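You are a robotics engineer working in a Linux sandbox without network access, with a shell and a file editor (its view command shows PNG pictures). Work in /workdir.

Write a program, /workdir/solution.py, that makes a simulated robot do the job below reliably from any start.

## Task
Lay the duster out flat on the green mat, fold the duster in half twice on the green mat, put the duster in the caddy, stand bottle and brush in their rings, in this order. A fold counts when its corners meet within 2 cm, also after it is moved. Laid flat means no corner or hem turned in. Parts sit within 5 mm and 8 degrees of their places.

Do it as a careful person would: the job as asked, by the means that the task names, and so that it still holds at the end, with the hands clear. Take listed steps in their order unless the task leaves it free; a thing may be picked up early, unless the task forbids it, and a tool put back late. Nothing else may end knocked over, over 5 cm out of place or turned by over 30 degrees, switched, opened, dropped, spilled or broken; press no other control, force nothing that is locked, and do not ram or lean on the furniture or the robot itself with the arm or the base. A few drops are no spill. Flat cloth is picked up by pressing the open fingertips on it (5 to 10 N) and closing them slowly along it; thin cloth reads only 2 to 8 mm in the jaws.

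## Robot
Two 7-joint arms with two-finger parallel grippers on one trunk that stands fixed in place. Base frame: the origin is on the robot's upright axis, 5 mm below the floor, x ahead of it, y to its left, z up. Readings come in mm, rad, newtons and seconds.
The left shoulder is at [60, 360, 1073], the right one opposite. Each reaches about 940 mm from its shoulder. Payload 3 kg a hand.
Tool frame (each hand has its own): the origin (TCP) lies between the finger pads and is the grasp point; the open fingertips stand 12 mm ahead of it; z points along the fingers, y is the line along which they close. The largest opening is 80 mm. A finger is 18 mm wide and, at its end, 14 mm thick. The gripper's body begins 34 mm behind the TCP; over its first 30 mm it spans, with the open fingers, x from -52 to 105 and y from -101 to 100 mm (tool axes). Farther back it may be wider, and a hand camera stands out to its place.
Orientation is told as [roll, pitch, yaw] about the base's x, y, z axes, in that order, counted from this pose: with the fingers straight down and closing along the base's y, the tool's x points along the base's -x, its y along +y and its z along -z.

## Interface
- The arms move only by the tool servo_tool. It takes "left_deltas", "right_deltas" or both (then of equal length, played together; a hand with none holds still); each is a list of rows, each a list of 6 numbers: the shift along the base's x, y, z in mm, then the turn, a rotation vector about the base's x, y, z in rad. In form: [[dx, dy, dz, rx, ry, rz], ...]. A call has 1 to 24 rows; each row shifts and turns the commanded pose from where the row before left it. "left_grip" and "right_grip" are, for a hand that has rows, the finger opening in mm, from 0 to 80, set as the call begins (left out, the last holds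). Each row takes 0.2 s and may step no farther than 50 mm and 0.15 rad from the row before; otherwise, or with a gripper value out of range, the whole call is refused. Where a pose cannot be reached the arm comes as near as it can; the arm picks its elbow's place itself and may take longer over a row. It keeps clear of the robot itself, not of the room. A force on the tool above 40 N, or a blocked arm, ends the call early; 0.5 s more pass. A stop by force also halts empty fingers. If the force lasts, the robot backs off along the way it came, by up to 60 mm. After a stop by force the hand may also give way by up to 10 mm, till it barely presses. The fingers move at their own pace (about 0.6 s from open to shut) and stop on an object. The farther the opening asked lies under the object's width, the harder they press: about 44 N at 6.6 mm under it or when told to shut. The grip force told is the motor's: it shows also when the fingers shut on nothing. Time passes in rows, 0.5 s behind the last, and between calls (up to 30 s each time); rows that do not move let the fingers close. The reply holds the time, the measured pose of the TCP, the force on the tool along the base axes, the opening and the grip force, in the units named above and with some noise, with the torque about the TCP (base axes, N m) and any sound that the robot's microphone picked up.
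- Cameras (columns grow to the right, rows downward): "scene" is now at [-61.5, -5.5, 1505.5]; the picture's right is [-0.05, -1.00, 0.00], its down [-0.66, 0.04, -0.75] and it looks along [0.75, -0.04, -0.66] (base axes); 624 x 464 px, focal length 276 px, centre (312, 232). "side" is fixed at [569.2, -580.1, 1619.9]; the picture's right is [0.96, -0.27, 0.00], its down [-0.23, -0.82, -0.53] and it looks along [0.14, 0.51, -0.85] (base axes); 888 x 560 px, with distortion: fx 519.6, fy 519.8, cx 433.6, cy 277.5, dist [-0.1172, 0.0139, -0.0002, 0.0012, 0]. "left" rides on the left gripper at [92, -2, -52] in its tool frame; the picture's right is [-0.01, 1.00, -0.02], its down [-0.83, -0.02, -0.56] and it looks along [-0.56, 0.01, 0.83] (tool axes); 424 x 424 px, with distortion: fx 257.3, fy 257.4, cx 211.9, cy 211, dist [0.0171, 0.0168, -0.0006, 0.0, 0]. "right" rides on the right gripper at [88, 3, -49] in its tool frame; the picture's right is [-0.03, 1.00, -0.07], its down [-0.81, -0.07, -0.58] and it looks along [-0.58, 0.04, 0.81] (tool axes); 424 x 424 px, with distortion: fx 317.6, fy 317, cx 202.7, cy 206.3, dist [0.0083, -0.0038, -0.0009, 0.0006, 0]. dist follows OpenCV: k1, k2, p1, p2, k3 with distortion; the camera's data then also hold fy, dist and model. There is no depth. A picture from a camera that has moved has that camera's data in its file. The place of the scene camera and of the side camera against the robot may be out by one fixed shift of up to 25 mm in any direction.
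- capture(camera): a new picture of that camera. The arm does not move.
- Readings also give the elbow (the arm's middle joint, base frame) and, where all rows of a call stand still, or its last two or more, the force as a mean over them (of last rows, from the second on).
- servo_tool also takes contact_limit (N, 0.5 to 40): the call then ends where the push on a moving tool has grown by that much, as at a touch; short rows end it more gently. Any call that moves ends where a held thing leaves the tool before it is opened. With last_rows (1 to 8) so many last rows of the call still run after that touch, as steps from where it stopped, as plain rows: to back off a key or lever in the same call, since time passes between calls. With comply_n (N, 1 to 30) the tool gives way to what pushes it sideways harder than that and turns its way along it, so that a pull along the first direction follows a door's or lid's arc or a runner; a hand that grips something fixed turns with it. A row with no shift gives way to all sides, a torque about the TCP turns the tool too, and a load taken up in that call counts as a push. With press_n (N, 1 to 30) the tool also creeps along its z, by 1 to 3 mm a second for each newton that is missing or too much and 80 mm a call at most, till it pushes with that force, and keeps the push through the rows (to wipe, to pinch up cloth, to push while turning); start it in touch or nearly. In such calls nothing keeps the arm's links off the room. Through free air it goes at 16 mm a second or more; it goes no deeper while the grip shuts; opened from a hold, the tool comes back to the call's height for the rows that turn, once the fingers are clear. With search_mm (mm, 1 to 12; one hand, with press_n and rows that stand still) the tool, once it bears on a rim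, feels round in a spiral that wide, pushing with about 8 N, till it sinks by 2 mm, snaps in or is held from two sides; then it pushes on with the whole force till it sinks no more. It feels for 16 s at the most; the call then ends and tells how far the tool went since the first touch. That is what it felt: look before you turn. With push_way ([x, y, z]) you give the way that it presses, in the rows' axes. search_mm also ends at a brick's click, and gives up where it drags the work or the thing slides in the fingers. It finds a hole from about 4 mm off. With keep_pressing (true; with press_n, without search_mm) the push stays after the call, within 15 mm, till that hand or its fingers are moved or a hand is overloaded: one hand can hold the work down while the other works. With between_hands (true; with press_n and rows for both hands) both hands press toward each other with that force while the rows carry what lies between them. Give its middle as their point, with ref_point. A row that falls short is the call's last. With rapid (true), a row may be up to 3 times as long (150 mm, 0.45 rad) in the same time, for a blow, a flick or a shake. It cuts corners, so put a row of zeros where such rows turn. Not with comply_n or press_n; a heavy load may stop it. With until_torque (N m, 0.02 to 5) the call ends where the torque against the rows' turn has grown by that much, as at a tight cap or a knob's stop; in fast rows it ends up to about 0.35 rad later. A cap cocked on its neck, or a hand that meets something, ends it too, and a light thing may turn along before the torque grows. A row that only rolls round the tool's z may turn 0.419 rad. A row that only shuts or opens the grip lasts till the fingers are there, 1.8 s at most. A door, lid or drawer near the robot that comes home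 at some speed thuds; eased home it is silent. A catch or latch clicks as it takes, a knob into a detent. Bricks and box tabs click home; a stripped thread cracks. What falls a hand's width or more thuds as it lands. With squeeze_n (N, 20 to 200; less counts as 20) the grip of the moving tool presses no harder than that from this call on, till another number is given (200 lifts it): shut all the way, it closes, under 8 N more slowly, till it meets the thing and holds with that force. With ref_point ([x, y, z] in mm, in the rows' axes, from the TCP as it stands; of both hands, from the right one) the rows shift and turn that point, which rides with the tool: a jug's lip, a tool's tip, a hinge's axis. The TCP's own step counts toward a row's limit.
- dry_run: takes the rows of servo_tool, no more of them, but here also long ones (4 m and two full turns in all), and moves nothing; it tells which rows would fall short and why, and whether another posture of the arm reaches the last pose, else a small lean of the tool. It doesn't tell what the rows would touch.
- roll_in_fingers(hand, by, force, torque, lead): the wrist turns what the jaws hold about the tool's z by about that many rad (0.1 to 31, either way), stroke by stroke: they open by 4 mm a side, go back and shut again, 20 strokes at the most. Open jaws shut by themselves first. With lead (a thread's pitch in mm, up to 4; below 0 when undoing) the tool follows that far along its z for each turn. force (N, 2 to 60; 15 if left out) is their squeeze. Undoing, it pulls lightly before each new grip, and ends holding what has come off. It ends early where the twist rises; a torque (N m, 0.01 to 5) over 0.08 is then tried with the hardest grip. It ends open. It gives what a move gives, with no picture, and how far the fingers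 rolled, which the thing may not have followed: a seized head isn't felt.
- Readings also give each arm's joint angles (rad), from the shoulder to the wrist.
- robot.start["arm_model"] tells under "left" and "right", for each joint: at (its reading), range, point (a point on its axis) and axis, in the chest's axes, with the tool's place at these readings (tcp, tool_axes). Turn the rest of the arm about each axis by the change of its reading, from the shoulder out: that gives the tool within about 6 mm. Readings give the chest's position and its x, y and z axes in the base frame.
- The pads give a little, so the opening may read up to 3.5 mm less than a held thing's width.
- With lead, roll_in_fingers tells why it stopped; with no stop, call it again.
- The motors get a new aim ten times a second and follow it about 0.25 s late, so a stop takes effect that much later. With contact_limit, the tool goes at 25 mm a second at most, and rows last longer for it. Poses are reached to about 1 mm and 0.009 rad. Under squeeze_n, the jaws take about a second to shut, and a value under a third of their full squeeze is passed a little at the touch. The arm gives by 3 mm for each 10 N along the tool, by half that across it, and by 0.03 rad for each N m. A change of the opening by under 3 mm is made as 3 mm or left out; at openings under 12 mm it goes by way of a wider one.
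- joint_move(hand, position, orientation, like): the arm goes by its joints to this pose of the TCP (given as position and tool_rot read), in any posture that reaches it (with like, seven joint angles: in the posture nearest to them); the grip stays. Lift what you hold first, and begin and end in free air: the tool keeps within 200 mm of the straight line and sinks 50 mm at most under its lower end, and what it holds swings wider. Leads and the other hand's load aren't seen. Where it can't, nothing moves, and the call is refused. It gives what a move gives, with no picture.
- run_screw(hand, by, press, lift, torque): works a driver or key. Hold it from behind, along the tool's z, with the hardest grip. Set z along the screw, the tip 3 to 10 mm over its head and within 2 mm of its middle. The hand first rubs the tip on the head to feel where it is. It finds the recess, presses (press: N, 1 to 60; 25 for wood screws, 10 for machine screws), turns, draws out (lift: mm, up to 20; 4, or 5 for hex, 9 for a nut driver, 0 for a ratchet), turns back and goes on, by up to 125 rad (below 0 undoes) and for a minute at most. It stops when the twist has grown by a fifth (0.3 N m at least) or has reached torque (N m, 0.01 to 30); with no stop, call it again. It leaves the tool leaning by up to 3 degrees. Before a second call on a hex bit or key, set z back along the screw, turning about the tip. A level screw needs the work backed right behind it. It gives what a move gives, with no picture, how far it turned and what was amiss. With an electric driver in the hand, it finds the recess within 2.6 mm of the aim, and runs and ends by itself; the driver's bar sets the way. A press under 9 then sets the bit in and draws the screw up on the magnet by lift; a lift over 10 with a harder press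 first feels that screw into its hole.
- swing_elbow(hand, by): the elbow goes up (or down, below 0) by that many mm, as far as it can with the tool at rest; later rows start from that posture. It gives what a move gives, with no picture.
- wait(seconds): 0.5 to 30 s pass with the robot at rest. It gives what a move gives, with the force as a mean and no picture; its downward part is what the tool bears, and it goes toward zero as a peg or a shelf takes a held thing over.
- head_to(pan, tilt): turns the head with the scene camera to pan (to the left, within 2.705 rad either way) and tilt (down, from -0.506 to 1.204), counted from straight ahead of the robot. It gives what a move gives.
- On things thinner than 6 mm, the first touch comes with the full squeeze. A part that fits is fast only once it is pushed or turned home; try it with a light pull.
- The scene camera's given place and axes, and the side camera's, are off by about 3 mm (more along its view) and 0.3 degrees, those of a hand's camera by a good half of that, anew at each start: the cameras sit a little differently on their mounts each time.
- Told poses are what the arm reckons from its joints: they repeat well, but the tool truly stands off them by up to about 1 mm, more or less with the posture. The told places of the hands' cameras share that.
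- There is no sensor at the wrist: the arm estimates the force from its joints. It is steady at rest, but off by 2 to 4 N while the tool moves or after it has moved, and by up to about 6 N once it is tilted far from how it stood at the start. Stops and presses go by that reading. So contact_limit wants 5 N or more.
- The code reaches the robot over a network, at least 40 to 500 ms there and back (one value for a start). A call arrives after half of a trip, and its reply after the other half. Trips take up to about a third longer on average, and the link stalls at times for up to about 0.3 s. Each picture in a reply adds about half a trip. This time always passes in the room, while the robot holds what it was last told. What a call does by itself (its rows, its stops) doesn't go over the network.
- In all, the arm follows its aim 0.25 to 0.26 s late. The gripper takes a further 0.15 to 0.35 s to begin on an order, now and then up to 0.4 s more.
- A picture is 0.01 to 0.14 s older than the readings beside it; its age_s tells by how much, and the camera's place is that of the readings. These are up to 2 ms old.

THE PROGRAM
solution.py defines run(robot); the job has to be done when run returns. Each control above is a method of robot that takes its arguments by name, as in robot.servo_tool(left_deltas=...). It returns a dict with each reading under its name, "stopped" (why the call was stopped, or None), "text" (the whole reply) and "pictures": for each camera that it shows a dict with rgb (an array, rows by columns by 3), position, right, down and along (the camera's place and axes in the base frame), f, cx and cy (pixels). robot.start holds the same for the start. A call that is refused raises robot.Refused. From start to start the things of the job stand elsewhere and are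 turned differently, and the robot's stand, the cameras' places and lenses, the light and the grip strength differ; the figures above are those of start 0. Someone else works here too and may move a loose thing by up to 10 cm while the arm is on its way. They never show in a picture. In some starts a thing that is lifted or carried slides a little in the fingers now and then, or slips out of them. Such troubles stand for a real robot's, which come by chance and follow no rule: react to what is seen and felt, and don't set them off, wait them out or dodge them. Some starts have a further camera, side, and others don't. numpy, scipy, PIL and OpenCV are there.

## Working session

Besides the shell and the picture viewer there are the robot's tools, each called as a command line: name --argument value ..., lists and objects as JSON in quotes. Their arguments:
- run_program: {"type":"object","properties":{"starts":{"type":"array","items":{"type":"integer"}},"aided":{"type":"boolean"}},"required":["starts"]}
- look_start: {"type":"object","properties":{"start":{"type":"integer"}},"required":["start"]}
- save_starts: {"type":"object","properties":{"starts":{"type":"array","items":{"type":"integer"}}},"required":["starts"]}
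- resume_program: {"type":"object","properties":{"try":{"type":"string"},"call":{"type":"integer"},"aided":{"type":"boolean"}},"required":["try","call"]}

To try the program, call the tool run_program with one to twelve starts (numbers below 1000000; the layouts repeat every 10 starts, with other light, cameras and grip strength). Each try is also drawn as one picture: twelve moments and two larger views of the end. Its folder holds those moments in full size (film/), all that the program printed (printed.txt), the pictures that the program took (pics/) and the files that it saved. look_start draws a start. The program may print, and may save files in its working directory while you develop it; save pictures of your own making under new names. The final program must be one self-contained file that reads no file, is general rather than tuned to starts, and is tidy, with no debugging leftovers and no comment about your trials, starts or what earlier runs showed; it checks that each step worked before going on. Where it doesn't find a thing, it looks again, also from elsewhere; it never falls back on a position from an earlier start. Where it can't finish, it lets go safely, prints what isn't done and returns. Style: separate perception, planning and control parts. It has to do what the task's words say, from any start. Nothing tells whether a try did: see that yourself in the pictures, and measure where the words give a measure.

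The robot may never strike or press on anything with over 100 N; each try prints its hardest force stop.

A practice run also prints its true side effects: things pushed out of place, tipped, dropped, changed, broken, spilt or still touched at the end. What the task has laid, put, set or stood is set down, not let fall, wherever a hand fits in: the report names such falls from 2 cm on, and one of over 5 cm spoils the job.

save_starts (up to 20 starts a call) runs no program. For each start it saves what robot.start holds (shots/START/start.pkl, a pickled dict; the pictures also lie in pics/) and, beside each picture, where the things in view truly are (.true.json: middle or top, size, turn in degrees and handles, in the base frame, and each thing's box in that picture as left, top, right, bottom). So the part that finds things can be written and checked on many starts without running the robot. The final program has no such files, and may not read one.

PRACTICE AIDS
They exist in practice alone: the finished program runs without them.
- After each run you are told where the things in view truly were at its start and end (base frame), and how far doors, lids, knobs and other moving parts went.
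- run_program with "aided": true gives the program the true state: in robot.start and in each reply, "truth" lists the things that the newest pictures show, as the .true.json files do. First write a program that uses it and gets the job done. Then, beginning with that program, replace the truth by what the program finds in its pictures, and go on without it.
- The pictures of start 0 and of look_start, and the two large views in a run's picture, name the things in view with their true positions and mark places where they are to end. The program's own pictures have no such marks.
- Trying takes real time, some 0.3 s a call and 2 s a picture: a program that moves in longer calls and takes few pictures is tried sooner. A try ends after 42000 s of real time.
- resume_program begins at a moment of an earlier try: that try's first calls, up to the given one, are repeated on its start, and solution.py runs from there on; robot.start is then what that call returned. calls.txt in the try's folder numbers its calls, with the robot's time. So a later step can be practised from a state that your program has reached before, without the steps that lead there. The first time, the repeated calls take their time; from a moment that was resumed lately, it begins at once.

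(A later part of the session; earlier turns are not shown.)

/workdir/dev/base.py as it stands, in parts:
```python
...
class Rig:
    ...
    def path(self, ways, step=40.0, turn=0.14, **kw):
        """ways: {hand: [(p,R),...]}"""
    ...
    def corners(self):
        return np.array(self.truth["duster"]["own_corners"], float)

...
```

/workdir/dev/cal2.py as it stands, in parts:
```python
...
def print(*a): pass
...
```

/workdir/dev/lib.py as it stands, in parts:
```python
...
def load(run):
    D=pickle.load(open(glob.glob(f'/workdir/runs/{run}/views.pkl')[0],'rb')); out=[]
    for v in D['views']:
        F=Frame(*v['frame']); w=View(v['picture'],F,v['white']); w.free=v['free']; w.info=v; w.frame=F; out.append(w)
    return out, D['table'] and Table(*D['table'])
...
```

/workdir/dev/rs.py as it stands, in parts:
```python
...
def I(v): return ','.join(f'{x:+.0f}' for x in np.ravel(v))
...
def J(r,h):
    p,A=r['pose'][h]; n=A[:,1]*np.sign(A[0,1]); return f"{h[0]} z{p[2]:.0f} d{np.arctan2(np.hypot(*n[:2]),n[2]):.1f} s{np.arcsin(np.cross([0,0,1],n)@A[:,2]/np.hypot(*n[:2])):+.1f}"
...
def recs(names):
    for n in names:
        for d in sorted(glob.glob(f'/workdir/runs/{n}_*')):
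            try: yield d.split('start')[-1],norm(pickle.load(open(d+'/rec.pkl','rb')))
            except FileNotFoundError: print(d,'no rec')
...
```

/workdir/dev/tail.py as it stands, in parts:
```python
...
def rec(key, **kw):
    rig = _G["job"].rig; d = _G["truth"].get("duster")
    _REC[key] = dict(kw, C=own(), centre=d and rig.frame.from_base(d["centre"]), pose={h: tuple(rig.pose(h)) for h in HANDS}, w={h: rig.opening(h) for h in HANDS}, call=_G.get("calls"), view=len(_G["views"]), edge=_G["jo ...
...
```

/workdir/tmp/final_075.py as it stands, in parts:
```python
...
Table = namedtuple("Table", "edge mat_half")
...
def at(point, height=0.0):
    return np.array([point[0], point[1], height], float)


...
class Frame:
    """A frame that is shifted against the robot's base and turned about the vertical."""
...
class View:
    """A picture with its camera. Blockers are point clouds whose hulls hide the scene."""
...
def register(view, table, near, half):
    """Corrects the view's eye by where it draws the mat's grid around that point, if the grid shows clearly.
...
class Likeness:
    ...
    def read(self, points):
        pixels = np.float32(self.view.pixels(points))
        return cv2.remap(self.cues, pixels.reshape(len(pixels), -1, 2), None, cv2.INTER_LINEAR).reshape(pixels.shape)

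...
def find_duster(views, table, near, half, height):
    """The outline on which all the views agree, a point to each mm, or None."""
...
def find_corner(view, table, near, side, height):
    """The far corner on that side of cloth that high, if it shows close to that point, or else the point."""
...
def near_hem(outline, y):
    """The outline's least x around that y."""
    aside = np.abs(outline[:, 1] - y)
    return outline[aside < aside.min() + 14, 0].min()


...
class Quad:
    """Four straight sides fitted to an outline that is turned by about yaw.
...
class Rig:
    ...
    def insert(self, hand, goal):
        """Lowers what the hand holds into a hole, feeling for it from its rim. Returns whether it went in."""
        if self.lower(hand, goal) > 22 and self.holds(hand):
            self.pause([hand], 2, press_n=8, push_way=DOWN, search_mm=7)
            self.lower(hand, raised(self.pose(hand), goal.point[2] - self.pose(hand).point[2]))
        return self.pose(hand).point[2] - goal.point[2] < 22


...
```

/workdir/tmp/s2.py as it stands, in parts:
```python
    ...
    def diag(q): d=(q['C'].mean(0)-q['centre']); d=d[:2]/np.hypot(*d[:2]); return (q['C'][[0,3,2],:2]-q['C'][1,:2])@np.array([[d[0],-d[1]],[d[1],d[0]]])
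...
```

run_program --starts '[250,251,252,253,254,255,256,257,258,259]' --aided true

```text
start 250: the program ran to its end; ended at 377 s after 171 calls; force stops 0; side effects: none; picture: runs/086_start250/film.png
truly, at the start (base frame, mm): duster middle [757.0, -393.0, 763.0], its own corners [[747.0, -414.0, 747.0], [868.0, -434.0, 748.0], [732.0, -291.0, 749.0], [609.0, -460.0, 749.0]], 36% lying open; green mat top [772.0, -140.0, 745.0], turned -85.0 degrees; caddy top [666.0, 158.0, 749.0], turned -84.0 degrees; caddy middle [706.0, 162.0, 765.0], turned -84.0 degrees; shelf cleaner bottle middle [794.0, 369.0, 816.0], turned -98.0 degrees; round shelf brush middle [667.0, 312.0, 793.0], turned -75.0 degrees
truly, at the end (base frame, mm): duster middle [666.0, 159.0, 762.0], its own corners [[593.0, 78.0, 759.0], [599.0, 78.0, 752.0], [601.0, 80.0, 770.0], [591.0, 83.0, 766.0]], 25% lying open; green mat top [772.0, -140.0, 745.0], turned -85.0 degrees; caddy top [666.0, 158.0, 749.0], turned -84.0 degrees; caddy middle [706.0, 162.0, 765.0], turned -84.0 degrees; shelf cleaner bottle middle [794.0, 369.0, 816.0], turned -98.0 degrees; round shelf brush middle [667.0, 312.0, 793.0], turned -75.0 degrees
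truly, parts that move: ceiling light switch turns from -7 (shut) to 7 (open) degrees: 7 at the start, 7 to 7 on the way, 7 at the end; shelf light switch turns from -7 (shut) to 7 (open) degrees: 7 at the start, 7 to 7 on the way, 7 at the end

start 251: the program ran to its end; ended at 425 s after 191 calls; force stops 0; side effects: none; picture: runs/086_start251/film.png
truly, at the start (base frame, mm): duster middle [824.0, -272.0, 763.0], its own corners [[815.0, -294.0, 745.0], [937.0, -311.0, 745.0], [765.0, -173.0, 747.0], [689.0, -323.0, 748.0]], 32% lying open; green mat top [754.0, 8.0, 742.0], turned -80.0 degrees; caddy top [721.0, 304.0, 746.0], turned -60.0 degrees; caddy middle [756.0, 324.0, 762.0], turned -60.0 degrees; shelf cleaner bottle middle [732.0, 487.0, 813.0], turned -61.0 degrees; round shelf brush middle [619.0, 444.0, 790.0], turned -88.0 degrees
truly, at the end (base frame, mm): duster middle [719.0, 298.0, 761.0], its own corners [[682.0, 194.0, 762.0], [701.0, 196.0, 749.0], [687.0, 202.0, 771.0], [681.0, 202.0, 767.0]], 26% lying open; green mat top [754.0, 8.0, 742.0], turned -80.0 degrees; caddy top [721.0, 304.0, 746.0], turned -60.0 degrees; caddy middle [756.0, 324.0, 762.0], turned -60.0 degrees; shelf cleaner bottle middle [732.0, 487.0, 813.0], turned -61.0 degrees; round shelf brush middle [619.0, 444.0, 790.0], turned -88.0 degrees

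start 252: the program ran to its end; ended at 409 s after 171 calls; force stops 0; side effects: none; picture: runs/086_start252/film.png
truly, at the start (base frame, mm): duster middle [795.0, -375.0, 764.0], its own corners [[777.0, -392.0, 747.0], [872.0, -480.0, 748.0], [825.0, -268.0, 749.0], [646.0, -339.0, 750.0]], 34% lying open; green mat top [766.0, -156.0, 745.0], turned -94.0 degrees; caddy top [714.0, 166.0, 749.0], turned -95.0 degrees; caddy middle [754.0, 163.0, 765.0], turned -95.0 degrees; shelf cleaner bottle middle [860.0, 313.0, 816.0], turned -81.0 degrees; round shelf brush middle [728.0, 339.0, 793.0], turned -88.0 degrees
truly, at the end (base frame, mm): duster middle [711.0, 165.0, 763.0], its own corners [[627.0, 97.0, 759.0], [639.0, 96.0, 752.0], [635.0, 97.0, 770.0], [628.0, 96.0, 766.0]], 25% lying open; green mat top [766.0, -156.0, 745.0], turned -94.0 degrees; caddy top [714.0, 166.0, 749.0], turned -95.0 degrees; caddy middle [754.0, 163.0, 765.0], turned -95.0 degrees; shelf cleaner bottle middle [860.0, 313.0, 816.0], turned -81.0 degrees; round shelf brush middle [728.0, 339.0, 793.0], turned -88.0 degrees
truly, parts that move: ceiling light switch turns from -7 (shut) to 7 (open) degrees: 7 at the start, 7 to 7 on the way, 7 at the end

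start 253: the program ran to its end; ended at 435 s after 205 calls; force stops 0; side effects: none; picture: runs/086_start253/film.png
truly, at the start (base frame, mm): duster middle [597.0, -685.0, 766.0], its own corners [[579.0, -695.0, 751.0], [664.0, -781.0, 749.0], [639.0, -544.0, 752.0], [443.0, -654.0, 751.0]], 34% lying open; green mat top [666.0, -400.0, 747.0], turned -98.0 degrees; caddy top [678.0, -126.0, 751.0], turned -76.0 degrees; caddy middle [716.0, -116.0, 767.0], turned -76.0 degrees; shelf cleaner bottle middle [786.0, 93.0, 818.0], turned -71.0 degrees; round shelf brush middle [681.0, 102.0, 795.0], turned -79.0 degrees
truly, at the end (base frame, mm): duster middle [679.0, -132.0, 765.0], its own corners [[591.0, -77.0, 759.0], [590.0, -84.0, 754.0], [588.0, -84.0, 772.0], [588.0, -82.0, 766.0]], 24% lying open; green mat top [666.0, -400.0, 747.0], turned -98.0 degrees; caddy top [678.0, -126.0, 751.0], turned -76.0 degrees; caddy middle [716.0, -116.0, 767.0], turned -76.0 degrees; shelf cleaner bottle middle [786.0, 93.0, 818.0], turned -71.0 degrees; round shelf brush middle [681.0, 102.0, 795.0], turned -79.0 degrees
truly, parts that move: ceiling light switch turns from -7 (shut) to 7 (open) degrees: 7 at the start, 7 to 7 on the way, 7 at the end; shelf light switch turns from -7 (shut) to 7 (open) degrees: 7 at the start, 7 to 7 on the way, 7 at the end

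start 254: the program ran to its end; ended at 386 s after 176 calls; force stops 0; side effects: none; picture: runs/086_start254/film.png
truly, at the start (base frame, mm): duster middle [687.0, -403.0, 756.0], its own corners [[671.0, -418.0, 742.0], [751.0, -511.0, 742.0], [724.0, -240.0, 744.0], [542.0, -360.0, 743.0]], 42% lying open; green mat top [748.0, -194.0, 739.0], turned -96.0 degrees; caddy top [718.0, 86.0, 743.0], turned -72.0 degrees; caddy middle [756.0, 99.0, 759.0], turned -72.0 degrees; shelf cleaner bottle middle [854.0, 301.0, 810.0], turned -112.0 degrees; round shelf brush middle [746.0, 310.0, 787.0], turned -135.0 degrees
truly, at the end (base frame, mm): duster middle [713.0, 89.0, 756.0], its own corners [[656.0, -4.0, 754.0], [664.0, 0.0, 746.0], [667.0, -5.0, 763.0], [655.0, -3.0, 761.0]], 26% lying open; green mat top [748.0, -194.0, 739.0], turned -96.0 degrees; caddy top [718.0, 86.0, 743.0], turned -72.0 degrees; caddy middle [756.0, 99.0, 759.0], turned -72.0 degrees; shelf cleaner bottle middle [854.0, 301.0, 810.0], turned -112.0 degrees; round shelf brush middle [746.0, 310.0, 787.0], turned -135.0 degrees; shelf light switch middle [558.0, -782.0, 1142.0], turned to 7.0 degrees (shut -7.0, open 7.0); ceiling light switch middle [584.0, -785.0, 1142.0], turned to 7.0 degrees (shut -7.0, open 7.0)
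truly, parts that move: shelf light switch turns from -7 (shut) to 7 (open) degrees: 7 at the start, 7 to 7 on the way, 7 at the end; ceiling light switch turns from -7 (shut) to 7 (open) degrees: 7 at the start, 7 to 7 on the way, 7 at the end

start 255: the program ran to its end; ended at 604 s after 239 calls; force stops 0; side effects: none; picture: runs/086_start255/film.png
truly, at the start (base frame, mm): duster middle [831.0, -393.0, 756.0], its own corners [[811.0, -406.0, 739.0], [896.0, -488.0, 739.0], [844.0, -273.0, 741.0], [685.0, -360.0, 741.0]], 33% lying open; green mat top [770.0, -208.0, 736.0], turned -89.0 degrees; caddy top [757.0, 81.0, 740.0], turned -79.0 degrees; caddy middle [796.0, 88.0, 756.0], turned -79.0 degrees; shelf cleaner bottle middle [813.0, 277.0, 807.0], turned -110.0 degrees; round shelf brush middle [689.0, 265.0, 784.0], turned -75.0 degrees
truly, at the end (base frame, mm): duster middle [757.0, 81.0, 753.0], its own corners [[700.0, -12.0, 748.0], [708.0, -3.0, 743.0], [705.0, -1.0, 761.0], [702.0, -9.0, 756.0]], 25% lying open; green mat top [770.0, -208.0, 736.0], turned -89.0 degrees; caddy top [757.0, 81.0, 740.0], turned -79.0 degrees; caddy middle [796.0, 88.0, 756.0], turned -79.0 degrees; shelf cleaner bottle middle [813.0, 277.0, 807.0], turned -110.0 degrees; round shelf brush middle [689.0, 265.0, 784.0], turned -75.0 degrees

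start 256: the program ran to its end; ended at 464 s after 206 calls; force stops 0; side effects: none; picture: runs/086_start256/film.png
truly, at the start (base frame, mm): duster middle [766.0, -407.0, 751.0], its own corners [[746.0, -419.0, 734.0], [843.0, -494.0, 734.0], [769.0, -278.0, 735.0], [605.0, -402.0, 736.0]], 34% lying open; green mat top [775.0, -153.0, 731.0], turned -90.0 degrees; caddy top [710.0, 172.0, 735.0], turned -90.0 degrees; caddy middle [750.0, 172.0, 751.0], turned -90.0 degrees; shelf cleaner bottle middle [845.0, 347.0, 802.0], turned -115.0 degrees; round shelf brush middle [703.0, 339.0, 779.0], turned -67.0 degrees
truly, at the end (base frame, mm): duster middle [706.0, 172.0, 748.0], its own corners [[623.0, 98.0, 745.0], [632.0, 101.0, 738.0], [634.0, 97.0, 755.0], [626.0, 101.0, 752.0]], 25% lying open; green mat top [775.0, -153.0, 731.0], turned -90.0 degrees; caddy top [710.0, 172.0, 735.0], turned -90.0 degrees; caddy middle [750.0, 172.0, 751.0], turned -90.0 degrees; shelf cleaner bottle middle [845.0, 347.0, 802.0], turned -115.0 degrees; round shelf brush middle [703.0, 339.0, 779.0], turned -67.0 degrees; shelf light switch middle [650.0, -758.0, 1134.0], turned to 7.0 degrees (shut -7.0, open 7.0)
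truly, parts that move: shelf light switch turns from -7 (shut) to 7 (open) degrees: 7 at the start, 7 to 7 on the way, 7 at the end; ceiling light switch turns from -7 (shut) to 7 (open) degrees: 7 at the start, 7 to 7 on the way, 7 at the end

start 257: the program ran to its end; ended at 372 s after 164 calls; force stops 0; side effects: none; picture: runs/086_start257/film.png
truly, at the start (base frame, mm): duster middle [817.0, -388.0, 759.0], its own corners [[807.0, -412.0, 742.0], [927.0, -447.0, 742.0], [790.0, -278.0, 744.0], [664.0, -430.0, 744.0]], 35% lying open; green mat top [762.0, -110.0, 740.0], turned -84.0 degrees; caddy top [655.0, 175.0, 743.0], turned -81.0 degrees; caddy middle [694.0, 181.0, 759.0], turned -81.0 degrees; shelf cleaner bottle middle [783.0, 353.0, 810.0], turned -99.0 degrees; round shelf brush middle [634.0, 378.0, 787.0], turned -112.0 degrees
truly, at the end (base frame, mm): duster middle [648.0, 179.0, 757.0], its own corners [[575.0, 98.0, 755.0], [583.0, 99.0, 746.0], [591.0, 92.0, 764.0], [579.0, 94.0, 762.0]], 26% lying open; green mat top [762.0, -110.0, 740.0], turned -84.0 degrees; caddy top [655.0, 175.0, 743.0], turned -81.0 degrees; caddy middle [694.0, 181.0, 759.0], turned -81.0 degrees; shelf cleaner bottle middle [783.0, 353.0, 810.0], turned -99.0 degrees; round shelf brush middle [634.0, 378.0, 787.0], turned -112.0 degrees; shelf light switch middle [700.0, -725.0, 1142.0], turned to 7.0 degrees (shut -7.0, open 7.0)
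truly, parts that move: shelf light switch turns from -7 (shut) to 7 (open) degrees: 7 at the start, 7 to 7 on the way, 7 at the end; ceiling light switch turns from -7 (shut) to 7 (open) degrees: 7 at the start, 7 to 7 on the way, 7 at the end

start 258: the program ran to its end; ended at 569 s after 236 calls; force stops 0; side effects: none; picture: runs/086_start258/film.png
truly, at the start (base frame, mm): duster middle [813.0, -329.0, 762.0], its own corners [[803.0, -354.0, 745.0], [920.0, -368.0, 745.0], [783.0, -219.0, 746.0], [662.0, -387.0, 747.0]], 35% lying open; green mat top [752.0, -72.0, 742.0], turned -85.0 degrees; caddy top [723.0, 235.0, 746.0], turned -83.0 degrees; caddy middle [763.0, 240.0, 762.0], turned -83.0 degrees; shelf cleaner bottle middle [771.0, 434.0, 813.0], turned -61.0 degrees; round shelf brush middle [642.0, 387.0, 790.0], turned -78.0 degrees
truly, at the end (base frame, mm): duster middle [729.0, 235.0, 761.0], its own corners [[676.0, 152.0, 751.0], [676.0, 166.0, 749.0], [660.0, 155.0, 761.0], [651.0, 150.0, 751.0]], 25% lying open; green mat top [752.0, -72.0, 742.0], turned -85.0 degrees; caddy top [723.0, 235.0, 746.0], turned -83.0 degrees; caddy middle [763.0, 240.0, 762.0], turned -83.0 degrees; shelf cleaner bottle middle [771.0, 434.0, 813.0], turned -61.0 degrees; round shelf brush middle [642.0, 387.0, 790.0], turned -78.0 degrees; shelf light switch middle [682.0, -686.0, 1145.0], turned to 7.0 degrees (shut -7.0, open 7.0); ceiling light switch middle [709.0, -684.0, 1145.0], turned to 7.0 degrees (shut -7.0, open 7.0)
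truly, parts that move: shelf light switch turns from -7 (shut) to 7 (open) degrees: 7 at the start, 7 to 7 on the way, 7 at the end; ceiling light switch turns from -7 (shut) to 7 (open) degrees: 7 at the start, 7 to 7 on the way, 7 at the end

start 259: the program ran to its end; ended at 373 s after 175 calls; force stops 0; side effects: none; picture: runs/086_start259/film.png
truly, at the start (base frame, mm): duster middle [689.0, -484.0, 767.0], its own corners [[679.0, -503.0, 752.0], [801.0, -534.0, 752.0], [644.0, -389.0, 752.0], [541.0, -527.0, 754.0]], 34% lying open; green mat top [719.0, -251.0, 749.0], turned -100.0 degrees; caddy top [740.0, 66.0, 753.0], turned -107.0 degrees; caddy middle [778.0, 54.0, 769.0], turned -107.0 degrees; shelf cleaner bottle middle [866.0, 223.0, 820.0], turned -104.0 degrees; round shelf brush middle [769.0, 231.0, 797.0], turned -86.0 degrees
truly, at the end (base frame, mm): duster middle [743.0, 69.0, 767.0], its own corners [[655.0, 17.0, 761.0], [660.0, 19.0, 756.0], [658.0, 17.0, 773.0], [648.0, 17.0, 768.0]], 24% lying open; green mat top [719.0, -251.0, 749.0], turned -100.0 degrees; caddy top [740.0, 66.0, 753.0], turned -107.0 degrees; caddy middle [778.0, 54.0, 769.0], turned -107.0 degrees; shelf cleaner bottle middle [866.0, 223.0, 820.0], turned -104.0 degrees; round shelf brush middle [769.0, 231.0, 797.0], turned -86.0 degrees; shelf light switch middle [492.0, -826.0, 1152.0], turned to 7.0 degrees (shut -7.0, open 7.0)
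truly, parts that move: shelf light switch turns from -7 (shut) to 7 (open) degrees: 7 at the start, 7 to 7 on the way, 7 at the end; ceiling light switch turns from -7 (shut) to 7 (open) degrees: 7 at the start, 7 to 7 on the way, 7 at the end
```

```bash
cd /workdir; python dev/dec.py 086 | tail -26; grep -h "flap\|PLOUGH\|SETBACK\|FAILURE\|Error" runs/086_*/log.txt | cut -c13- | tr '\n' ' '
```

```text
mean +11,+25,+6,-0,+5,+3,-0,+26,+3,-7,+11
sd [4.5 4.3 2.  3.9 6.2 2.9 0.6 7.9 4.6 2.2 6.1]
250 z42 d1.9 s-0.2 held +10,+51 err -3,+1 miss -1,-11 drag +5,+1 t-x +23,+55 | +6,+4 +11,-3 +5,+4 =11/17
251 z43 d1.7 s-0.2 held +23,+56 err -4,-1 miss -14,-2 drag +3,+2 t-x +39,+64 | +9,+5 +8,+6 +7,+4 =11/22
252 z43 d1.9 s-0.2 held +18,+57 err -3,+2 miss -7,-4 drag +3,+0 t-x +35,+62 | +9,+4 +17,+8 +14,+6 =19/22
253 z43 d1.9 s-0.2 held +4,+52 err -2,+10 miss +4,-1 drag +3,-0 t-x +19,+55 | +9,-3 +13,+1 +13,+5 =14/21
254 z42 d1.9 s-0.2 held +19,+60 err -3,+1 miss -10,-8 drag +6,+2 t-x +34,+64 | +7,+2 +11,+4 +5,+9 =11/19
255 z42 d1.9 s-0.2 held +10,+47 err -1,-0 miss -4,-12 drag +1,+0 t-x +22,+58 | +9,+8 +12,+10 +9,-1 =16/20
256 z42 d1.9 s-0.2 held +19,+55 err -4,+1 miss -7,-4 drag +4,+1 t-x +28,+61 | +8,+6 +9,+4 +4,+9 =10/20
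257 z40 d1.9 s-0.2 held +21,+65 err -3,-0 miss -12,-6 drag +4,+2 t-x +31,+67 | +8,+2 +10,+8 -0,+10 =13/20
258 z42 d1.7 s-0.2 held +13,+56 err +5,-2 miss +3,-16 drag +2,-0 t-x +29,+63 | +5,+12 +28,+10 +23,+8 =30/30
259 z42 d1.9 s-0.2 held +14,+56 err -3,+5 miss -1,-10 drag +1,+0 t-x +24,+59 | +6,+6 +15,+10 +11,+10 =18/23
mean +15,+56,-2,+2,-5,-8,+3,+1,+28,+61,+7,+5,+13,+6,+9,+6
sd [5.7 4.6 2.4 3.3 5.9 4.5 1.5 1.  6.2 3.8 1.4 3.7 5.5 4.  6.3 3.3]
250 edge +1,+1,+1,+5,-0,+4 stow -2,-5,-5,-8,-7,-10 | bay +6,-0 +8,-5 -2,-2 =10/18 off +0,+1 -0.04
251 edge +1,+2,-0,+4,-2,+7 stow +7,-15,+7,-24,+5,-23 | bay +18,-7 +15,-15 +10,-12 =21/28 off -5,-4 -0.04
252 edge +0,+1,-3,+2,-4,+3 stow +3,-5,-4,-9,-6,-10 | bay +12,-0 +11,+1 +4,-1 =12/18 off -3,-1 +0.02
253 edge +1,+0,-1,+3,-1,+3 stow -3,-1,-10,-3,-12,-6 | bay +6,-3 +2,+1 +1,+2 =8/18 off -0,-6 +0.06
254 edge +1,+2,+0,+3,-1,+5 stow +1,-2,-1,-6,-5,-8 | bay +9,+2 +9,+1 -2,+6 =12/18 off -4,+4 -0.03
255 edge +1,-0,+0,+2,-3,+6 stow -0,-1,-5,-8,-4,-8 | bay +10,+7 +7,+4 +2,-3 =12/18 off +0,+0 +0.05
256 edge +1,+1,-0,+3,-2,+5 stow +1,-4,-2,-7,-3,-10 | bay +9,+3 +6,+0 -2,+4 =11/18 off -4,+0 -0.02
257 edge +0,+2,-1,+2,-2,+5 stow -0,-4,-4,-6,-5,-7 | bay +8,+0 +5,+5 -7,+8 =17/21 off -6,+5 -0.02
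258 edge +1,-0,-1,+1,-2,+1 stow -4,+2,-1,+2,-4,-0 | bay +2,+14 +27,+13 +17,+9 =30/30 off +6,-1 -0.01
259 edge +0,+0,-3,+4,-4,+5 stow -2,-4,-2,-8,-6,-12 | bay +4,+3 +11,+5 +1,+2 =12/17 off +2,+4 -0.01
mean +1,-3,-3,-5,-7,-5,+8,+2,+10,+1,+2,+1
sd [3.2 3.7 4.2 5.8 3.9 4.2 4.2 5.4 6.5 6.9 6.5 5.8]
 flap [2.0, -4.0]  flap [0.0, -6.0]  flap [0.0, -6.0]  flap [4.0, 24.0]  PLOUGH right 3.05 [ 0.4 -0.6 -0.7]  flap [0.0, -4.0]  flap [2.0, -5.0]  flap [0.0, -4.0]  flap [2.0, -4.0]  flap [2.0, -1.599999999999909]  flap [0.0, 0.0]  flap [0.0, -4.0] 
```

```bash
cd /workdir; grep -n "corner\|no grid\|at edge\|scooped\|release\|stow\|STK" runs/086_start258/log.txt | tail -16 | cut -c1-210; echo; grep -n "at edge\|scooped\|stow\|STK" runs/086_start251/log.txt | tail -9 | cut -c1-210; ls runs/086_start258/c*.png; python - <<'E'
import cv2,glob,numpy as np,pickle
A=[cv2.imread(f) for f in sorted(glob.glob('/workdir/runs/086_start258/c*.png'))[-2:]]
R=pickle.load(open('/workdir/runs/086_start258/rec.pkl','rb')); W=pickle.load(open('/workdir/runs/086_start258/views.pkl','rb'))['views']; k=R['miss2']['view']
A+=[cv2.resize(W[i]['picture']['rgb'][...,::-1],(320,320)) for i in (k-2,k-1)]
cv2.imwrite('/workdir/tmp/a.png',np.hstack(A))
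E
```

```text
76:[ 446/431.5] scooped [(5.3, array([-199.3,  -21.6,   37.9]), array([-10.,  -0.,  -2.]))]
78:[ 467/439.5] corner left [-12.5  51.5] [-6.2 36. ]
79:[ 476/443.5] corner left [-12.5  51.5] [-9.1 32. ]
80:[ 485/447.7] release [[19.0, -6.0]] [(5.3, array([19.9, -6.8,  0.1]))]
81:[ 485/447.7]   TRUE peek [[-9, 45, 8], [-15, 33, 2], [-25, 43, 50], [8, 41, 33]] open 0.24 top 67 01:14/13 02:45/16 03:30/17 12:50/14 13:39/24 23:37/33 STK [6,11,6][23,7,31][-10,10,48] 50/33
82:[ 498/459.4]   TRUE v24 [[-10, 45, 4], [-15, 33, 2], [8, 41, 17], [13, 43, 5]] open 0.27 top 26 01:13/13 02:22/18 03:23/23 12:28/24 13:30/30 23:13/5 STK [5,12,2][28,10,3][23,8,15] 30/30
85:[ 506/471.6]   TRUE v25 [[-10, 45, 4], [-15, 33, 2], [8, 41, 17], [13, 43, 5]] open 0.27 top 26 01:13/13 02:22/18 03:23/23 12:28/24 13:30/30 23:13/5 STK [5,12,2][28,10,3][23,8,15] 30/30
88:[ 544/494.5]   TRUE v26 [[-228, -57, 4], [-215, -53, 2], [-238, -46, 16], [-244, -43, 4]] open 0.27 top 28 01:13/13 02:19/15 03:21/21 12:27/24 13:30/30 23:14/6 STK [7,11,2][28,11,2][22,9,14] 30/30
90:[ 544/494.5] at edge [ 0.9 -8.3] 0.06 [[-123.0, -155.0], [-243.0, -47.0], [-145.0, 78.0], [-13.0, -40.0]]
92:[ 570/510.0]   TRUE v27 [[-229, -44, 3], [-216, -40, 2], [-237, -32, 15], [-243, -28, 4]] open 0.27 top 28 01:13/13 02:19/15 03:21/21 12:26/23 13:29/29 23:13/7 STK [6,12,1][27,11,2][21,10,13] 29/29
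94:[ 570/510.0] at edge [ 1.5 -1.8] 0.0 [[-130.0, -149.0], [-242.0, -33.0], [-139.0, 86.0], [-12.0, -41.0]]
96:[ 579/523.4] stow left 0.93 -33.16 Place(centre=array([ -4.6, 310.2]), yaw=0.03646412268179955)
97:[ 594/536.4] scooped [(8.0, array([-199.2,  -32.9,   37.3]), array([10.,  0.,  0.]))]
98:[ 594/536.4]   TRUE peek [[-206, -43, 38], [-194, -39, 27], [-221, -24, 58], [-229, -27, 48]] open 0.26 top 58 01:17/13 02:31/23 03:30/28 12:43/30 13:43/37 23:13/9 STK [6,12,11][33,17,21][29,10,31] 43/37
100:[ 655/554.1]   TRUE peek [[-43, 252, 47], [-44, 258, 31], [-58, 267, 71], [-67, 253, 67]] open 0.23 top 71 01:17/6 02:32/21 03:31/24 12:43/17 13:43/24 23:17/17 STK [0,6,16][24,5,36][14,-9,40] 43/24
101:[ 668/561.5]   TRUE v28 [[-60, 232, 8], [-59, 246, 6], [-76, 237, 18], [-85, 233, 8]] open 0.25 top 37 01:14/14 02:19/16 03:25/25 12:23/19 13:30/30 23:14/10 STK [2,14,2][27,13,2][17,9,12] 30/30

64:[ 416/353.7]   TRUE v20 [[-243, -37, 9], [-230, -39, -5], [-241, -43, 20], [-241, -40, 15]] open 0.26 top 47 01:19/13 02:13/7 03:7/4 12:28/12 13:23/11 23:6/3 STK [11,7,14][8,8,20][5,10,25] 28/13
66:[ 416/353.7] at edge [-0.3 -0.4] 0.05 [[-128.0, -152.0], [-246.0, -43.0], [-139.0, 80.0], [-18.0, -30.0]]
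68:[ 435/364.8]   TRUE v21 [[-243, -32, 9], [-230, -34, -6], [-241, -38, 20], [-242, -35, 15]] open 0.26 top 47 01:20/13 02:13/7 03:7/3 12:28/12 13:24/12 23:6/4 STK [11,8,15][8,9,21][5,11,26] 28/13
70:[ 435/364.8] at edge [-1.  -0.1] 0.02 [[-133.0, -152.0], [-247.0, -39.0], [-136.0, 81.0], [-18.0, -34.0]]
72:[ 445/377.6] stow left 0.93 -38.89 Place(centre=array([ 15.2, 297.5]), yaw=0.34640535489261315)
73:[ 458/388.5] scooped [(9.1, array([-202. ,  -39.2,   37.8]), array([10., -0.,  0.]))]
74:[ 458/388.5]   TRUE peek [[-222, -33, 52], [-210, -35, 41], [-222, -38, 62], [-223, -35, 56]] open 0.25 top 62 01:17/13 02:11/5 03:4/2 12:25/13 13:20/13 23:7/3 STK [10,8,11][9,9,15][7,11,21] 25/13
76:[ 515/404.7]   TRUE peek [[-26, 231, 65], [-18, 235, 50], [-15, 236, 75], [-23, 233, 69]] open 0.23 top 75 01:17/9 02:15/12 03:5/4 12:25/3 13:20/5 23:10/8 STK [8,2,15][5,1,19][-3,0,25] 25/12
77:[ 526/410.9]   TRUE v22 [[-41, 195, 19], [-22, 194, 6], [-34, 202, 28], [-40, 204, 24]] open 0.26 top 50 01:23/19 02:13/9 03:9/8 12:27/15 13:28/21 23:7/6 STK [18,-7,13][15,-15,18][10,-12,22] 28/21
runs/086_start258/c17.png
runs/086_start258/c18.png
runs/086_start258/c22.png
runs/086_start258/c23.png
```

View /workdir/tmp/a.png

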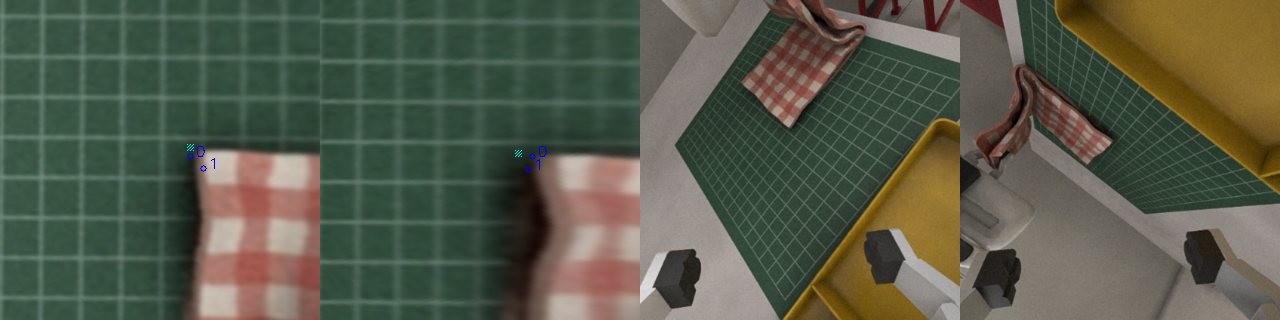

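```bash
cd /workdir; cat > dev/dec15.py <<'E'
import sys; sys.path.insert(0,'/workdir/dev')
from rs import *
G={}; exec(open('/workdir/tmp/final_075.py').read(),G); globals().update({k:v for k,v in G.items() if k[0]!='_'})
out=[]
for run in sys.argv[1:]:
  for s,r in recs([run]):
    if 'fold2' not in r or 'expected' not in r['miss2']: continue
    W=pickle.load(open(f'/workdir/runs/{run}_start{s}/views.pkl','rb')); T=Table(*W['table']); W=W['views']
    def V(i):
        v=W[i]; x=View(v['picture'],Frame(*v['frame']),v['white']); x.free=v['free']; return x
    M=r['miss2']; k=M['view']; e=M['expected']
    if W[k-2]['camera']!='left': continue
    st=V(k-2); register(st,T,e,100.); a=find_corner(st,T,e,1.,8.)-e
    lo=V(k-1); b=find_corner(lo,T,e,1.,4.)-e; b2=find_corner(lo,T,e,1.,14.)-e
    aim=np.array([T.edge+128,e[1]-75]); tv=register(V(r['edge2']['view']-1),T,aim,275.); o=find_duster([tv],T,aim,275.,8.); q=Quad(o,np.pi/2)
    y=r['scoop2']['pose']['right'][0][1]; fl=q.corners[np.argmax(q.corners@(1,1))]
    top=[fl[0]-e[0],fl[1]-e[1],o[np.abs(o[:,1]-y)<14,0].max()-e[0],near_hem(o,y)-T.edge,near_hem(o,y+40)-T.edge]
    p=r['release2']['pose']['right'][0]; F=r['fold2']['C']; gapv=(F[[2,3]].mean(0)-F[[0,1]].mean(0))[:2]
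    out.append(dict(run=run,s=s,steep=a,low=b,low2=b2,top=top,ideal=p[:2]-gapv-e,dip=J(r['release2'],'right'),far=M['C'][[0,1]]-at(e),eyes=(st.eye-at(e),lo.eye-at(e)),span=e[0]-T.edge,gap=gapv,ey=e[1]-y))
pickle.dump(out,open('/workdir/tmp/d15.pkl','wb'))
for o in out: print(o['run'],o['s'],o['dip'][2:10],'steep',I(o['steep']),'low',I(o['low']),I(o['low2'][0]),'top',I(o['top']),'far',I(o['far']),'ideal',I(o['ideal']),'span',I(o['span']))
E
python dev/dec15.py 053 056 057 062 069 086 | tail -21; python - <<'E'
import pickle,collections; print(collections.Counter(o['run'] for o in pickle.load(open('/workdir/tmp/d15.pkl','rb'))))
E
```

```text
062 199 z41 d1.9 steep +5,+9 low -1,+10 +3 top +97,+6,+91,-27,-27 far +3,+8,+9,-1,+1,+2 ideal -14,-53 span +197
069 207 z42 d1.9 steep +9,-4 low -4,-5 +5 top +99,-11,+94,-28,-28 far +7,-3,+10,-3,-6,+2 ideal -20,-59 span +197
069 222 z42 d1.9 steep +2,-2 low -1,-2 -0 top +100,-7,+95,-28,-28 far +4,-6,+16,-0,-4,+2 ideal -16,-61 span +196
069 226 z42 d1.9 steep +4,-7 low -1,-9 +0 top +104,-9,+99,-27,-27 far +4,-13,+12,-0,-11,+3 ideal -18,-66 span +194
069 230 z42 d1.9 steep -11,+12 low -16,+12 -13 top +93,-1,+93,-33,-35 far -10,+13,+21,-16,+11,+3 ideal -47,-37 span +194
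069 231 z42 d1.7 steep +3,-5 low -4,-4 +0 top +101,-6,+97,-28,-28 far +3,-1,+12,-4,-7,+2 ideal -26,-59 span +196
069 233 z42 d1.9 steep +3,+0 low -5,+6 +3 top +101,+2,+93,-27,-28 far +5,-2,+10,-4,-2,+3 ideal -20,-60 span +195
069 234 z42 d1.9 steep -0,-13 low -1,-14 -0 top +100,-15,+96,-28,-27 far +2,-17,+19,-3,-16,+3 ideal -23,-73 span +197
069 235 z42 d1.9 steep +0,-2 low -10,-2 -6 top +97,-4,+94,-28,-25 far -5,-1,+8,-10,-3,+2 ideal -29,-58 span +197
069 238 z42 d1.7 steep -2,-10 low -6,-8 -4 top +95,-14,+93,-32,-33 far -2,-10,+24,-4,-12,+3 ideal -27,-65 span +198
069 239 z41 d1.9 steep -2,-2 low -6,-6 -6 top +100,-6,+97,-28,-29 far -1,-9,+16,-5,-9,+3 ideal -28,-57 span +196
086 250 z42 d1.9 steep +2,-11 low -1,-6 +0 top +91,-1,+91,-31,-33 far +4,-11,+19,-0,-14,+3 ideal -16,-66 span +197
086 251 z43 d1.7 steep -10,-2 low -14,-2 -13 top +95,+5,+95,-33,-31 far -7,+1,+26,-11,-4,+2 ideal -44,-64 span +197
086 252 z43 d1.9 steep -2,-4 low -7,-6 -6 top +98,+2,+94,-29,-27 far -1,-4,+20,-8,-8,+3 ideal -35,-68 span +197
086 253 z43 d1.9 steep +5,-1 low +4,-5 +9 top +101,-2,+91,-25,-22 far +11,-13,+10,+2,-9,+3 ideal -10,-65 span +197
086 254 z42 d1.9 steep -5,-8 low -10,-10 -9 top +95,-5,+94,-32,-30 far -6,-9,+26,-8,-10,+4 ideal -33,-73 span +196
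086 255 z42 d1.9 steep +6,-12 low -4,-13 +4 top +103,-6,+99,-22,-20 far +3,-8,+8,-7,-16,+2 ideal -23,-70 span +196
086 256 z42 d1.9 steep +2,-4 low -7,-8 -5 top +96,-4,+93,-31,-29 far +1,-2,+16,-6,-8,+2 ideal -25,-66 span +196
086 257 z40 d1.9 steep -9,-6 low -12,-2 -11 top +93,-1,+92,-31,-27 far -7,-6,+27,-11,-6,+2 ideal -34,-72 span +196
086 258 z42 d1.7 steep +6,-16 low +3,-20 +4 top +99,-12,+93,-26,-25 far +2,-7,+9,-4,-20,+2 ideal -29,-75 span +197
086 259 z42 d1.9 steep +5,-10 low -1,-10 +5 top +102,-7,+97,-28,-27 far +4,-11,+11,-1,-18,+3 ideal -21,-73 span +196
Counter({'062': 10, '069': 10, '086': 10, '057': 9})
```

```bash
cd /workdir; cat > dev/dec16.py <<'E'
import pickle,numpy as np,itertools
np.set_printoptions(precision=2,suppress=True,linewidth=200)
D=pickle.load(open('/workdir/tmp/d15.pkl','rb'))
F={'sx':[o['steep'][0] for o in D],'sy':[o['steep'][1] for o in D],'lx':[o['low'][0] for o in D],'ly':[o['low'][1] for o in D],'l2':[o['low2'][0] for o in D],**{k:[o['top'][i] for o in D] for i,k in enumerate(('tx','ty','tm','nh','nh2'))},'dip':[float(o['dip'].split()[2][1:])-1.9 for o in D]}
F={k:np.array(v) for k,v in F.items()}
grp=np.array([[o['run']<'069',o['run']=='069',o['run']>'069'] for o in D],float)
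def fit(keys,y):
    X=np.c_[np.array([F[k] for k in keys]).T,grp]; b=np.linalg.lstsq(X,y,rcond=None)[0]; h=np.diag(X@np.linalg.pinv(X)); r=(y-X@b)/(1-h); return r.std(),np.abs(r).max(),keys,b
for ax,cur in ((0,('lx',)),(1,('sy',))):
    y=np.array([o['ideal'][ax] for o in D]); print('axis',ax,'%.2f %.1f %s %s'%fit(cur,y))
    for n in (1,2,3,4):
        for t in sorted((fit(k,y) for k in itertools.combinations(F,n)),key=lambda t:t[0])[:3]: print('   %.2f %.1f %s %s'%t)
E
python dev/dec16.py
```

```text
axis 0 5.02 18.3 ('lx',) [  1.56 -16.89 -17.2  -19.53]
   5.02 18.3 ('lx',) [  1.56 -16.89 -17.2  -19.53]
   5.02 11.2 ('l2',) [  1.25 -22.44 -22.74 -24.02]
   5.83 12.5 ('sx',) [  1.22 -25.83 -26.46 -27.07]
   4.78 16.7 ('lx', 'l2') [  0.89   0.61 -19.01 -19.42 -21.29]
   4.79 16.1 ('lx', 'dip') [  1.6   24.19 -16.14 -16.03 -18.38]
   4.86 17.6 ('sx', 'lx') [  0.43   1.15 -19.14 -19.71 -21.52]
   4.54 14.5 ('lx', 'l2', 'dip') [  0.97   0.57  22.77 -18.16 -18.16 -20.09]
   4.59 15.2 ('sx', 'lx', 'dip') [  0.45   1.17  24.8  -18.45 -18.61 -20.42]
   4.83 16.5 ('lx', 'l2', 'nh') [  0.85   0.77  -0.4  -29.85 -30.66 -32.54]
   4.60 14.3 ('lx', 'l2', 'nh', 'dip') [  0.94   0.71  -0.35  22.4  -27.67 -28.03 -29.96]
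   4.63 15.0 ('sx', 'lx', 'nh', 'dip') [  0.55   1.19  -0.3   24.92 -26.73 -27.24 -29.03]
   4.64 14.5 ('lx', 'l2', 'tm', 'dip') [  0.97   0.56   0.03  22.8  -20.53 -20.56 -22.46]
axis 1 4.20 13.2 ('sy',) [  0.83 -58.16 -56.74 -62.84]
   4.20 13.2 ('sy',) [  0.83 -58.16 -56.74 -62.84]
   5.32 21.0 ('ty',) [  0.65 -57.65 -54.93 -67.14]
   5.40 17.8 ('ly',) [  0.64 -59.   -57.42 -63.89]
   4.15 12.1 ('sy', 'lx') [  0.78  -0.22 -59.69 -58.09 -64.27]
   4.18 13.1 ('sy', 'dip') [  0.85  -7.53 -58.27 -56.97 -62.97]
   4.22 12.8 ('sy', 'tx') [  0.78  -0.2  -38.49 -36.64 -43.28]
   4.07 12.4 ('sx', 'sy', 'lx') [  0.32   0.81  -0.51 -61.19 -59.76 -65.43]
   4.08 11.7 ('sy', 'lx', 'l2') [  0.78  -0.59   0.34 -60.88 -59.33 -65.27]
   4.13 12.0 ('sy', 'lx', 'dip') [  0.8   -0.22  -8.03 -59.84 -58.36 -64.44]
   4.03 11.6 ('sy', 'tx', 'tm', 'nh') [  0.93  -1.16   1.02   1.   -12.72  -9.16 -15.53]
   4.05 12.2 ('sx', 'sy', 'lx', 'dip') [  0.32   0.83  -0.51  -8.14 -61.35 -60.04 -65.61]
   4.06 11.6 ('sy', 'lx', 'l2', 'dip') [  0.8   -0.61   0.35  -8.92 -61.1  -59.69 -65.5 ]
```

```bash
cd /workdir; cat >> dev/dec16.py <<'E'
print()
for ax,keys in ((0,('sx','lx','dip')),(1,('sy',))):
    y=np.array([o['ideal'][ax] for o in D]); X=np.c_[np.array([F[k] for k in keys]).T,grp]; b=np.linalg.lstsq(X,y,rcond=None)[0]; r=y-X@b
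    for g in grp.T: print(ax,r[g>0].std().round(1),{o['s']:int(round(x)) for o,x,k in zip(D,r,g) if k and abs(x)>5})
E
python dev/dec16.py | tail -6; python - <<'E'
import sys; sys.path.insert(0,'/workdir/dev')
from rs import *
import cv2
def loc(q,h,n):
    p,A=q['pose'][h]; d=(q['C'][n]-p); nn=A[:,1]*np.sign(A[0,1]); w=np.cross([0,1,0],nn); return -d@w
L=[(round((loc(r['scoop2'],'right',2)+loc(r['scoop2'],'right',3))/2),s) for s,r in recs('050 051 052 053 056 057 062 069 086'.split()) if 'fold2' in r]
print([x for x in L if x[1] in '149 155 170 176 193 253'.split()], np.percentile([x[0] for x in L],[10,25,50,75,90]))
W=pickle.load(open('/workdir/runs/086_start251/views.pkl','rb'))['views']; R=pickle.load(open('/workdir/runs/086_start251/rec.pkl','rb'))
cv2.imwrite('/workdir/tmp/a.png',np.hstack([W[i]['picture']['rgb'][20:360,40:380,::-1] for i in (R['miss2']['view']-1,R['fold2']['view']+1,R['edge4']['view']-1,-1)]))
E
```

```text
0 3.7 {'186': -8, '190': 10}
0 2.7 {'230': -5}
0 4.6 {'252': -5, '258': -11}
1 3.7 {'180': 5, '183': -11, '187': 5, '189': -6}
1 3.8 {'230': 9, '234': -5}
1 2.9 {'250': 6}
[(12, '149'), (11, '155'), (8, '170'), (5, '176'), (8, '193'), (4, '253')] [ 8.  11.  14.5 18.  20. ]
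```

View /workdir/tmp/a.png

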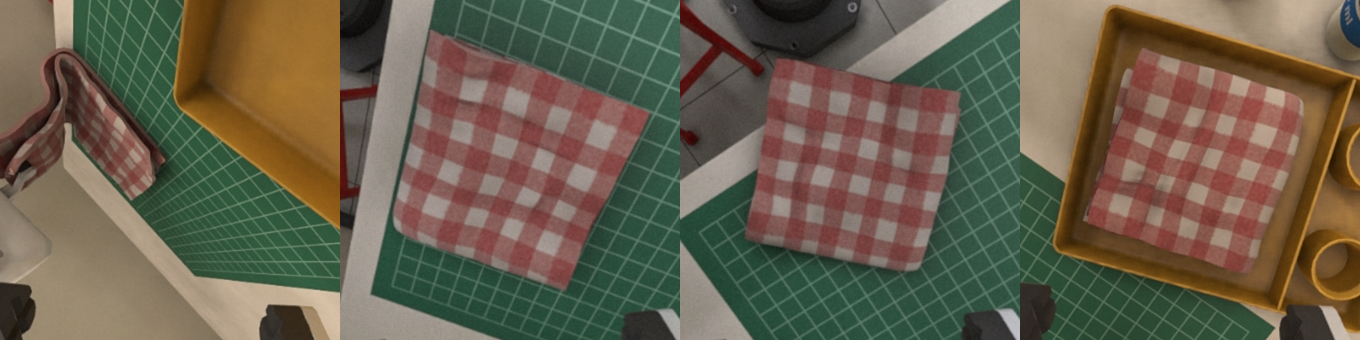

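```bash
cd /workdir; cat > dev/dec17.py <<'E'
import sys; sys.path.insert(0,'/workdir/dev')
from rs import *
import itertools
np.set_printoptions(precision=2)
def loc(q,h,n):
    p,A=q['pose'][h]; d=(q['C'][n]-p); nn=A[:,1]*np.sign(A[0,1]); w=np.cross([0,1,0],nn); return -d@w
D=pickle.load(open('/workdir/tmp/d15.pkl','rb')); R={(run,s):r for run in {o['run'] for o in D} for s,r in recs([run])}; R=[R[o['run'],o['s']] for o in D]
F={k:np.array([o['top'][i] for o in D]) for i,k in enumerate(('tx','ty','tm','nh','nh2'))}; F['err']=np.array([r['edge2']['err'][0]-(32 if o['run']>='069' else 30) for r,o in zip(R,D)])
held=np.array([(loc(r['scoop2'],'right',2)+loc(r['scoop2'],'right',3))/2 for r in R]); farx=np.array([o['far'][1,0] for o in D])
print(held.std(),farx.std(),np.corrcoef(held,farx)[0,1])
for y in (held,-farx):
    for n in (1,2):
        out=[]
        for k in itertools.combinations(F,n):
            X=np.c_[np.array([F[j] for j in k]).T,np.ones(len(D))]; b=np.linalg.lstsq(X,y,rcond=None)[0]; out.append(((y-X@b).std().round(2),k,b))
        for t in sorted(out,key=lambda t:t[0])[:3]: print(t)
print({k:(v.mean().round(1),v.std().round(1)) for k,v in F.items()})
E
python dev/dec17.py; for r in 057 062 069; do grep -h "^STRIP = " $(ls -d runs/${r}_* | head -1)/solution.py; done
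```

```text
4.819772022917769 4.040612227069082 -0.7756715783466506
(2.99, ('nh',), array([ -1.5 , -27.27]))
(3.48, ('tx',), array([ -0.96, 108.8 ]))
(3.48, ('nh2',), array([ -0.9 , -10.03]))
(2.83, ('nh', 'err'), array([ -1.79,   0.56, -17.35]))
(2.87, ('tx', 'tm'), array([-1.49,  1.16, 50.92]))
(2.87, ('tx', 'nh'), array([-0.35, -1.14, 17.37]))
(3.47, ('nh',), array([ -0.82, -17.41]))
(3.54, ('tx',), array([-0.56, 60.46]))
(3.68, ('nh2',), array([-0.45, -6.69]))
(3.01, ('tx', 'tm'), array([-1.06,  1.1 ,  5.61]))
(3.14, ('nh', 'err'), array([-1.26,  0.85, -2.41]))
(3.41, ('tx', 'nh'), array([-0.27, -0.55, 16.22]))
{'tx': (97.5, 3.5), 'ty': (-4.4, 5.7), 'tm': (94.3, 2.3), 'nh': (-28.4, 2.5), 'nh2': (-28.1, 3.7), 'err': (-32.4, 2.2)}
STRIP = Ply(2 * LAYER, DUSTER_SIDE / np.array([4, 2]), 33.0, 2.0, 4.0, SECOND_ARC, 40.0)
STRIP = Ply(2 * LAYER, DUSTER_SIDE / np.array([4, 2]), 33.0, 2.0, 4.0, SECOND_ARC, 40.0)
STRIP = Ply(2 * LAYER, DUSTER_SIDE / np.array([4, 2]), 32.0, 2.0, 4.0, SECOND_ARC, 66.0)
```

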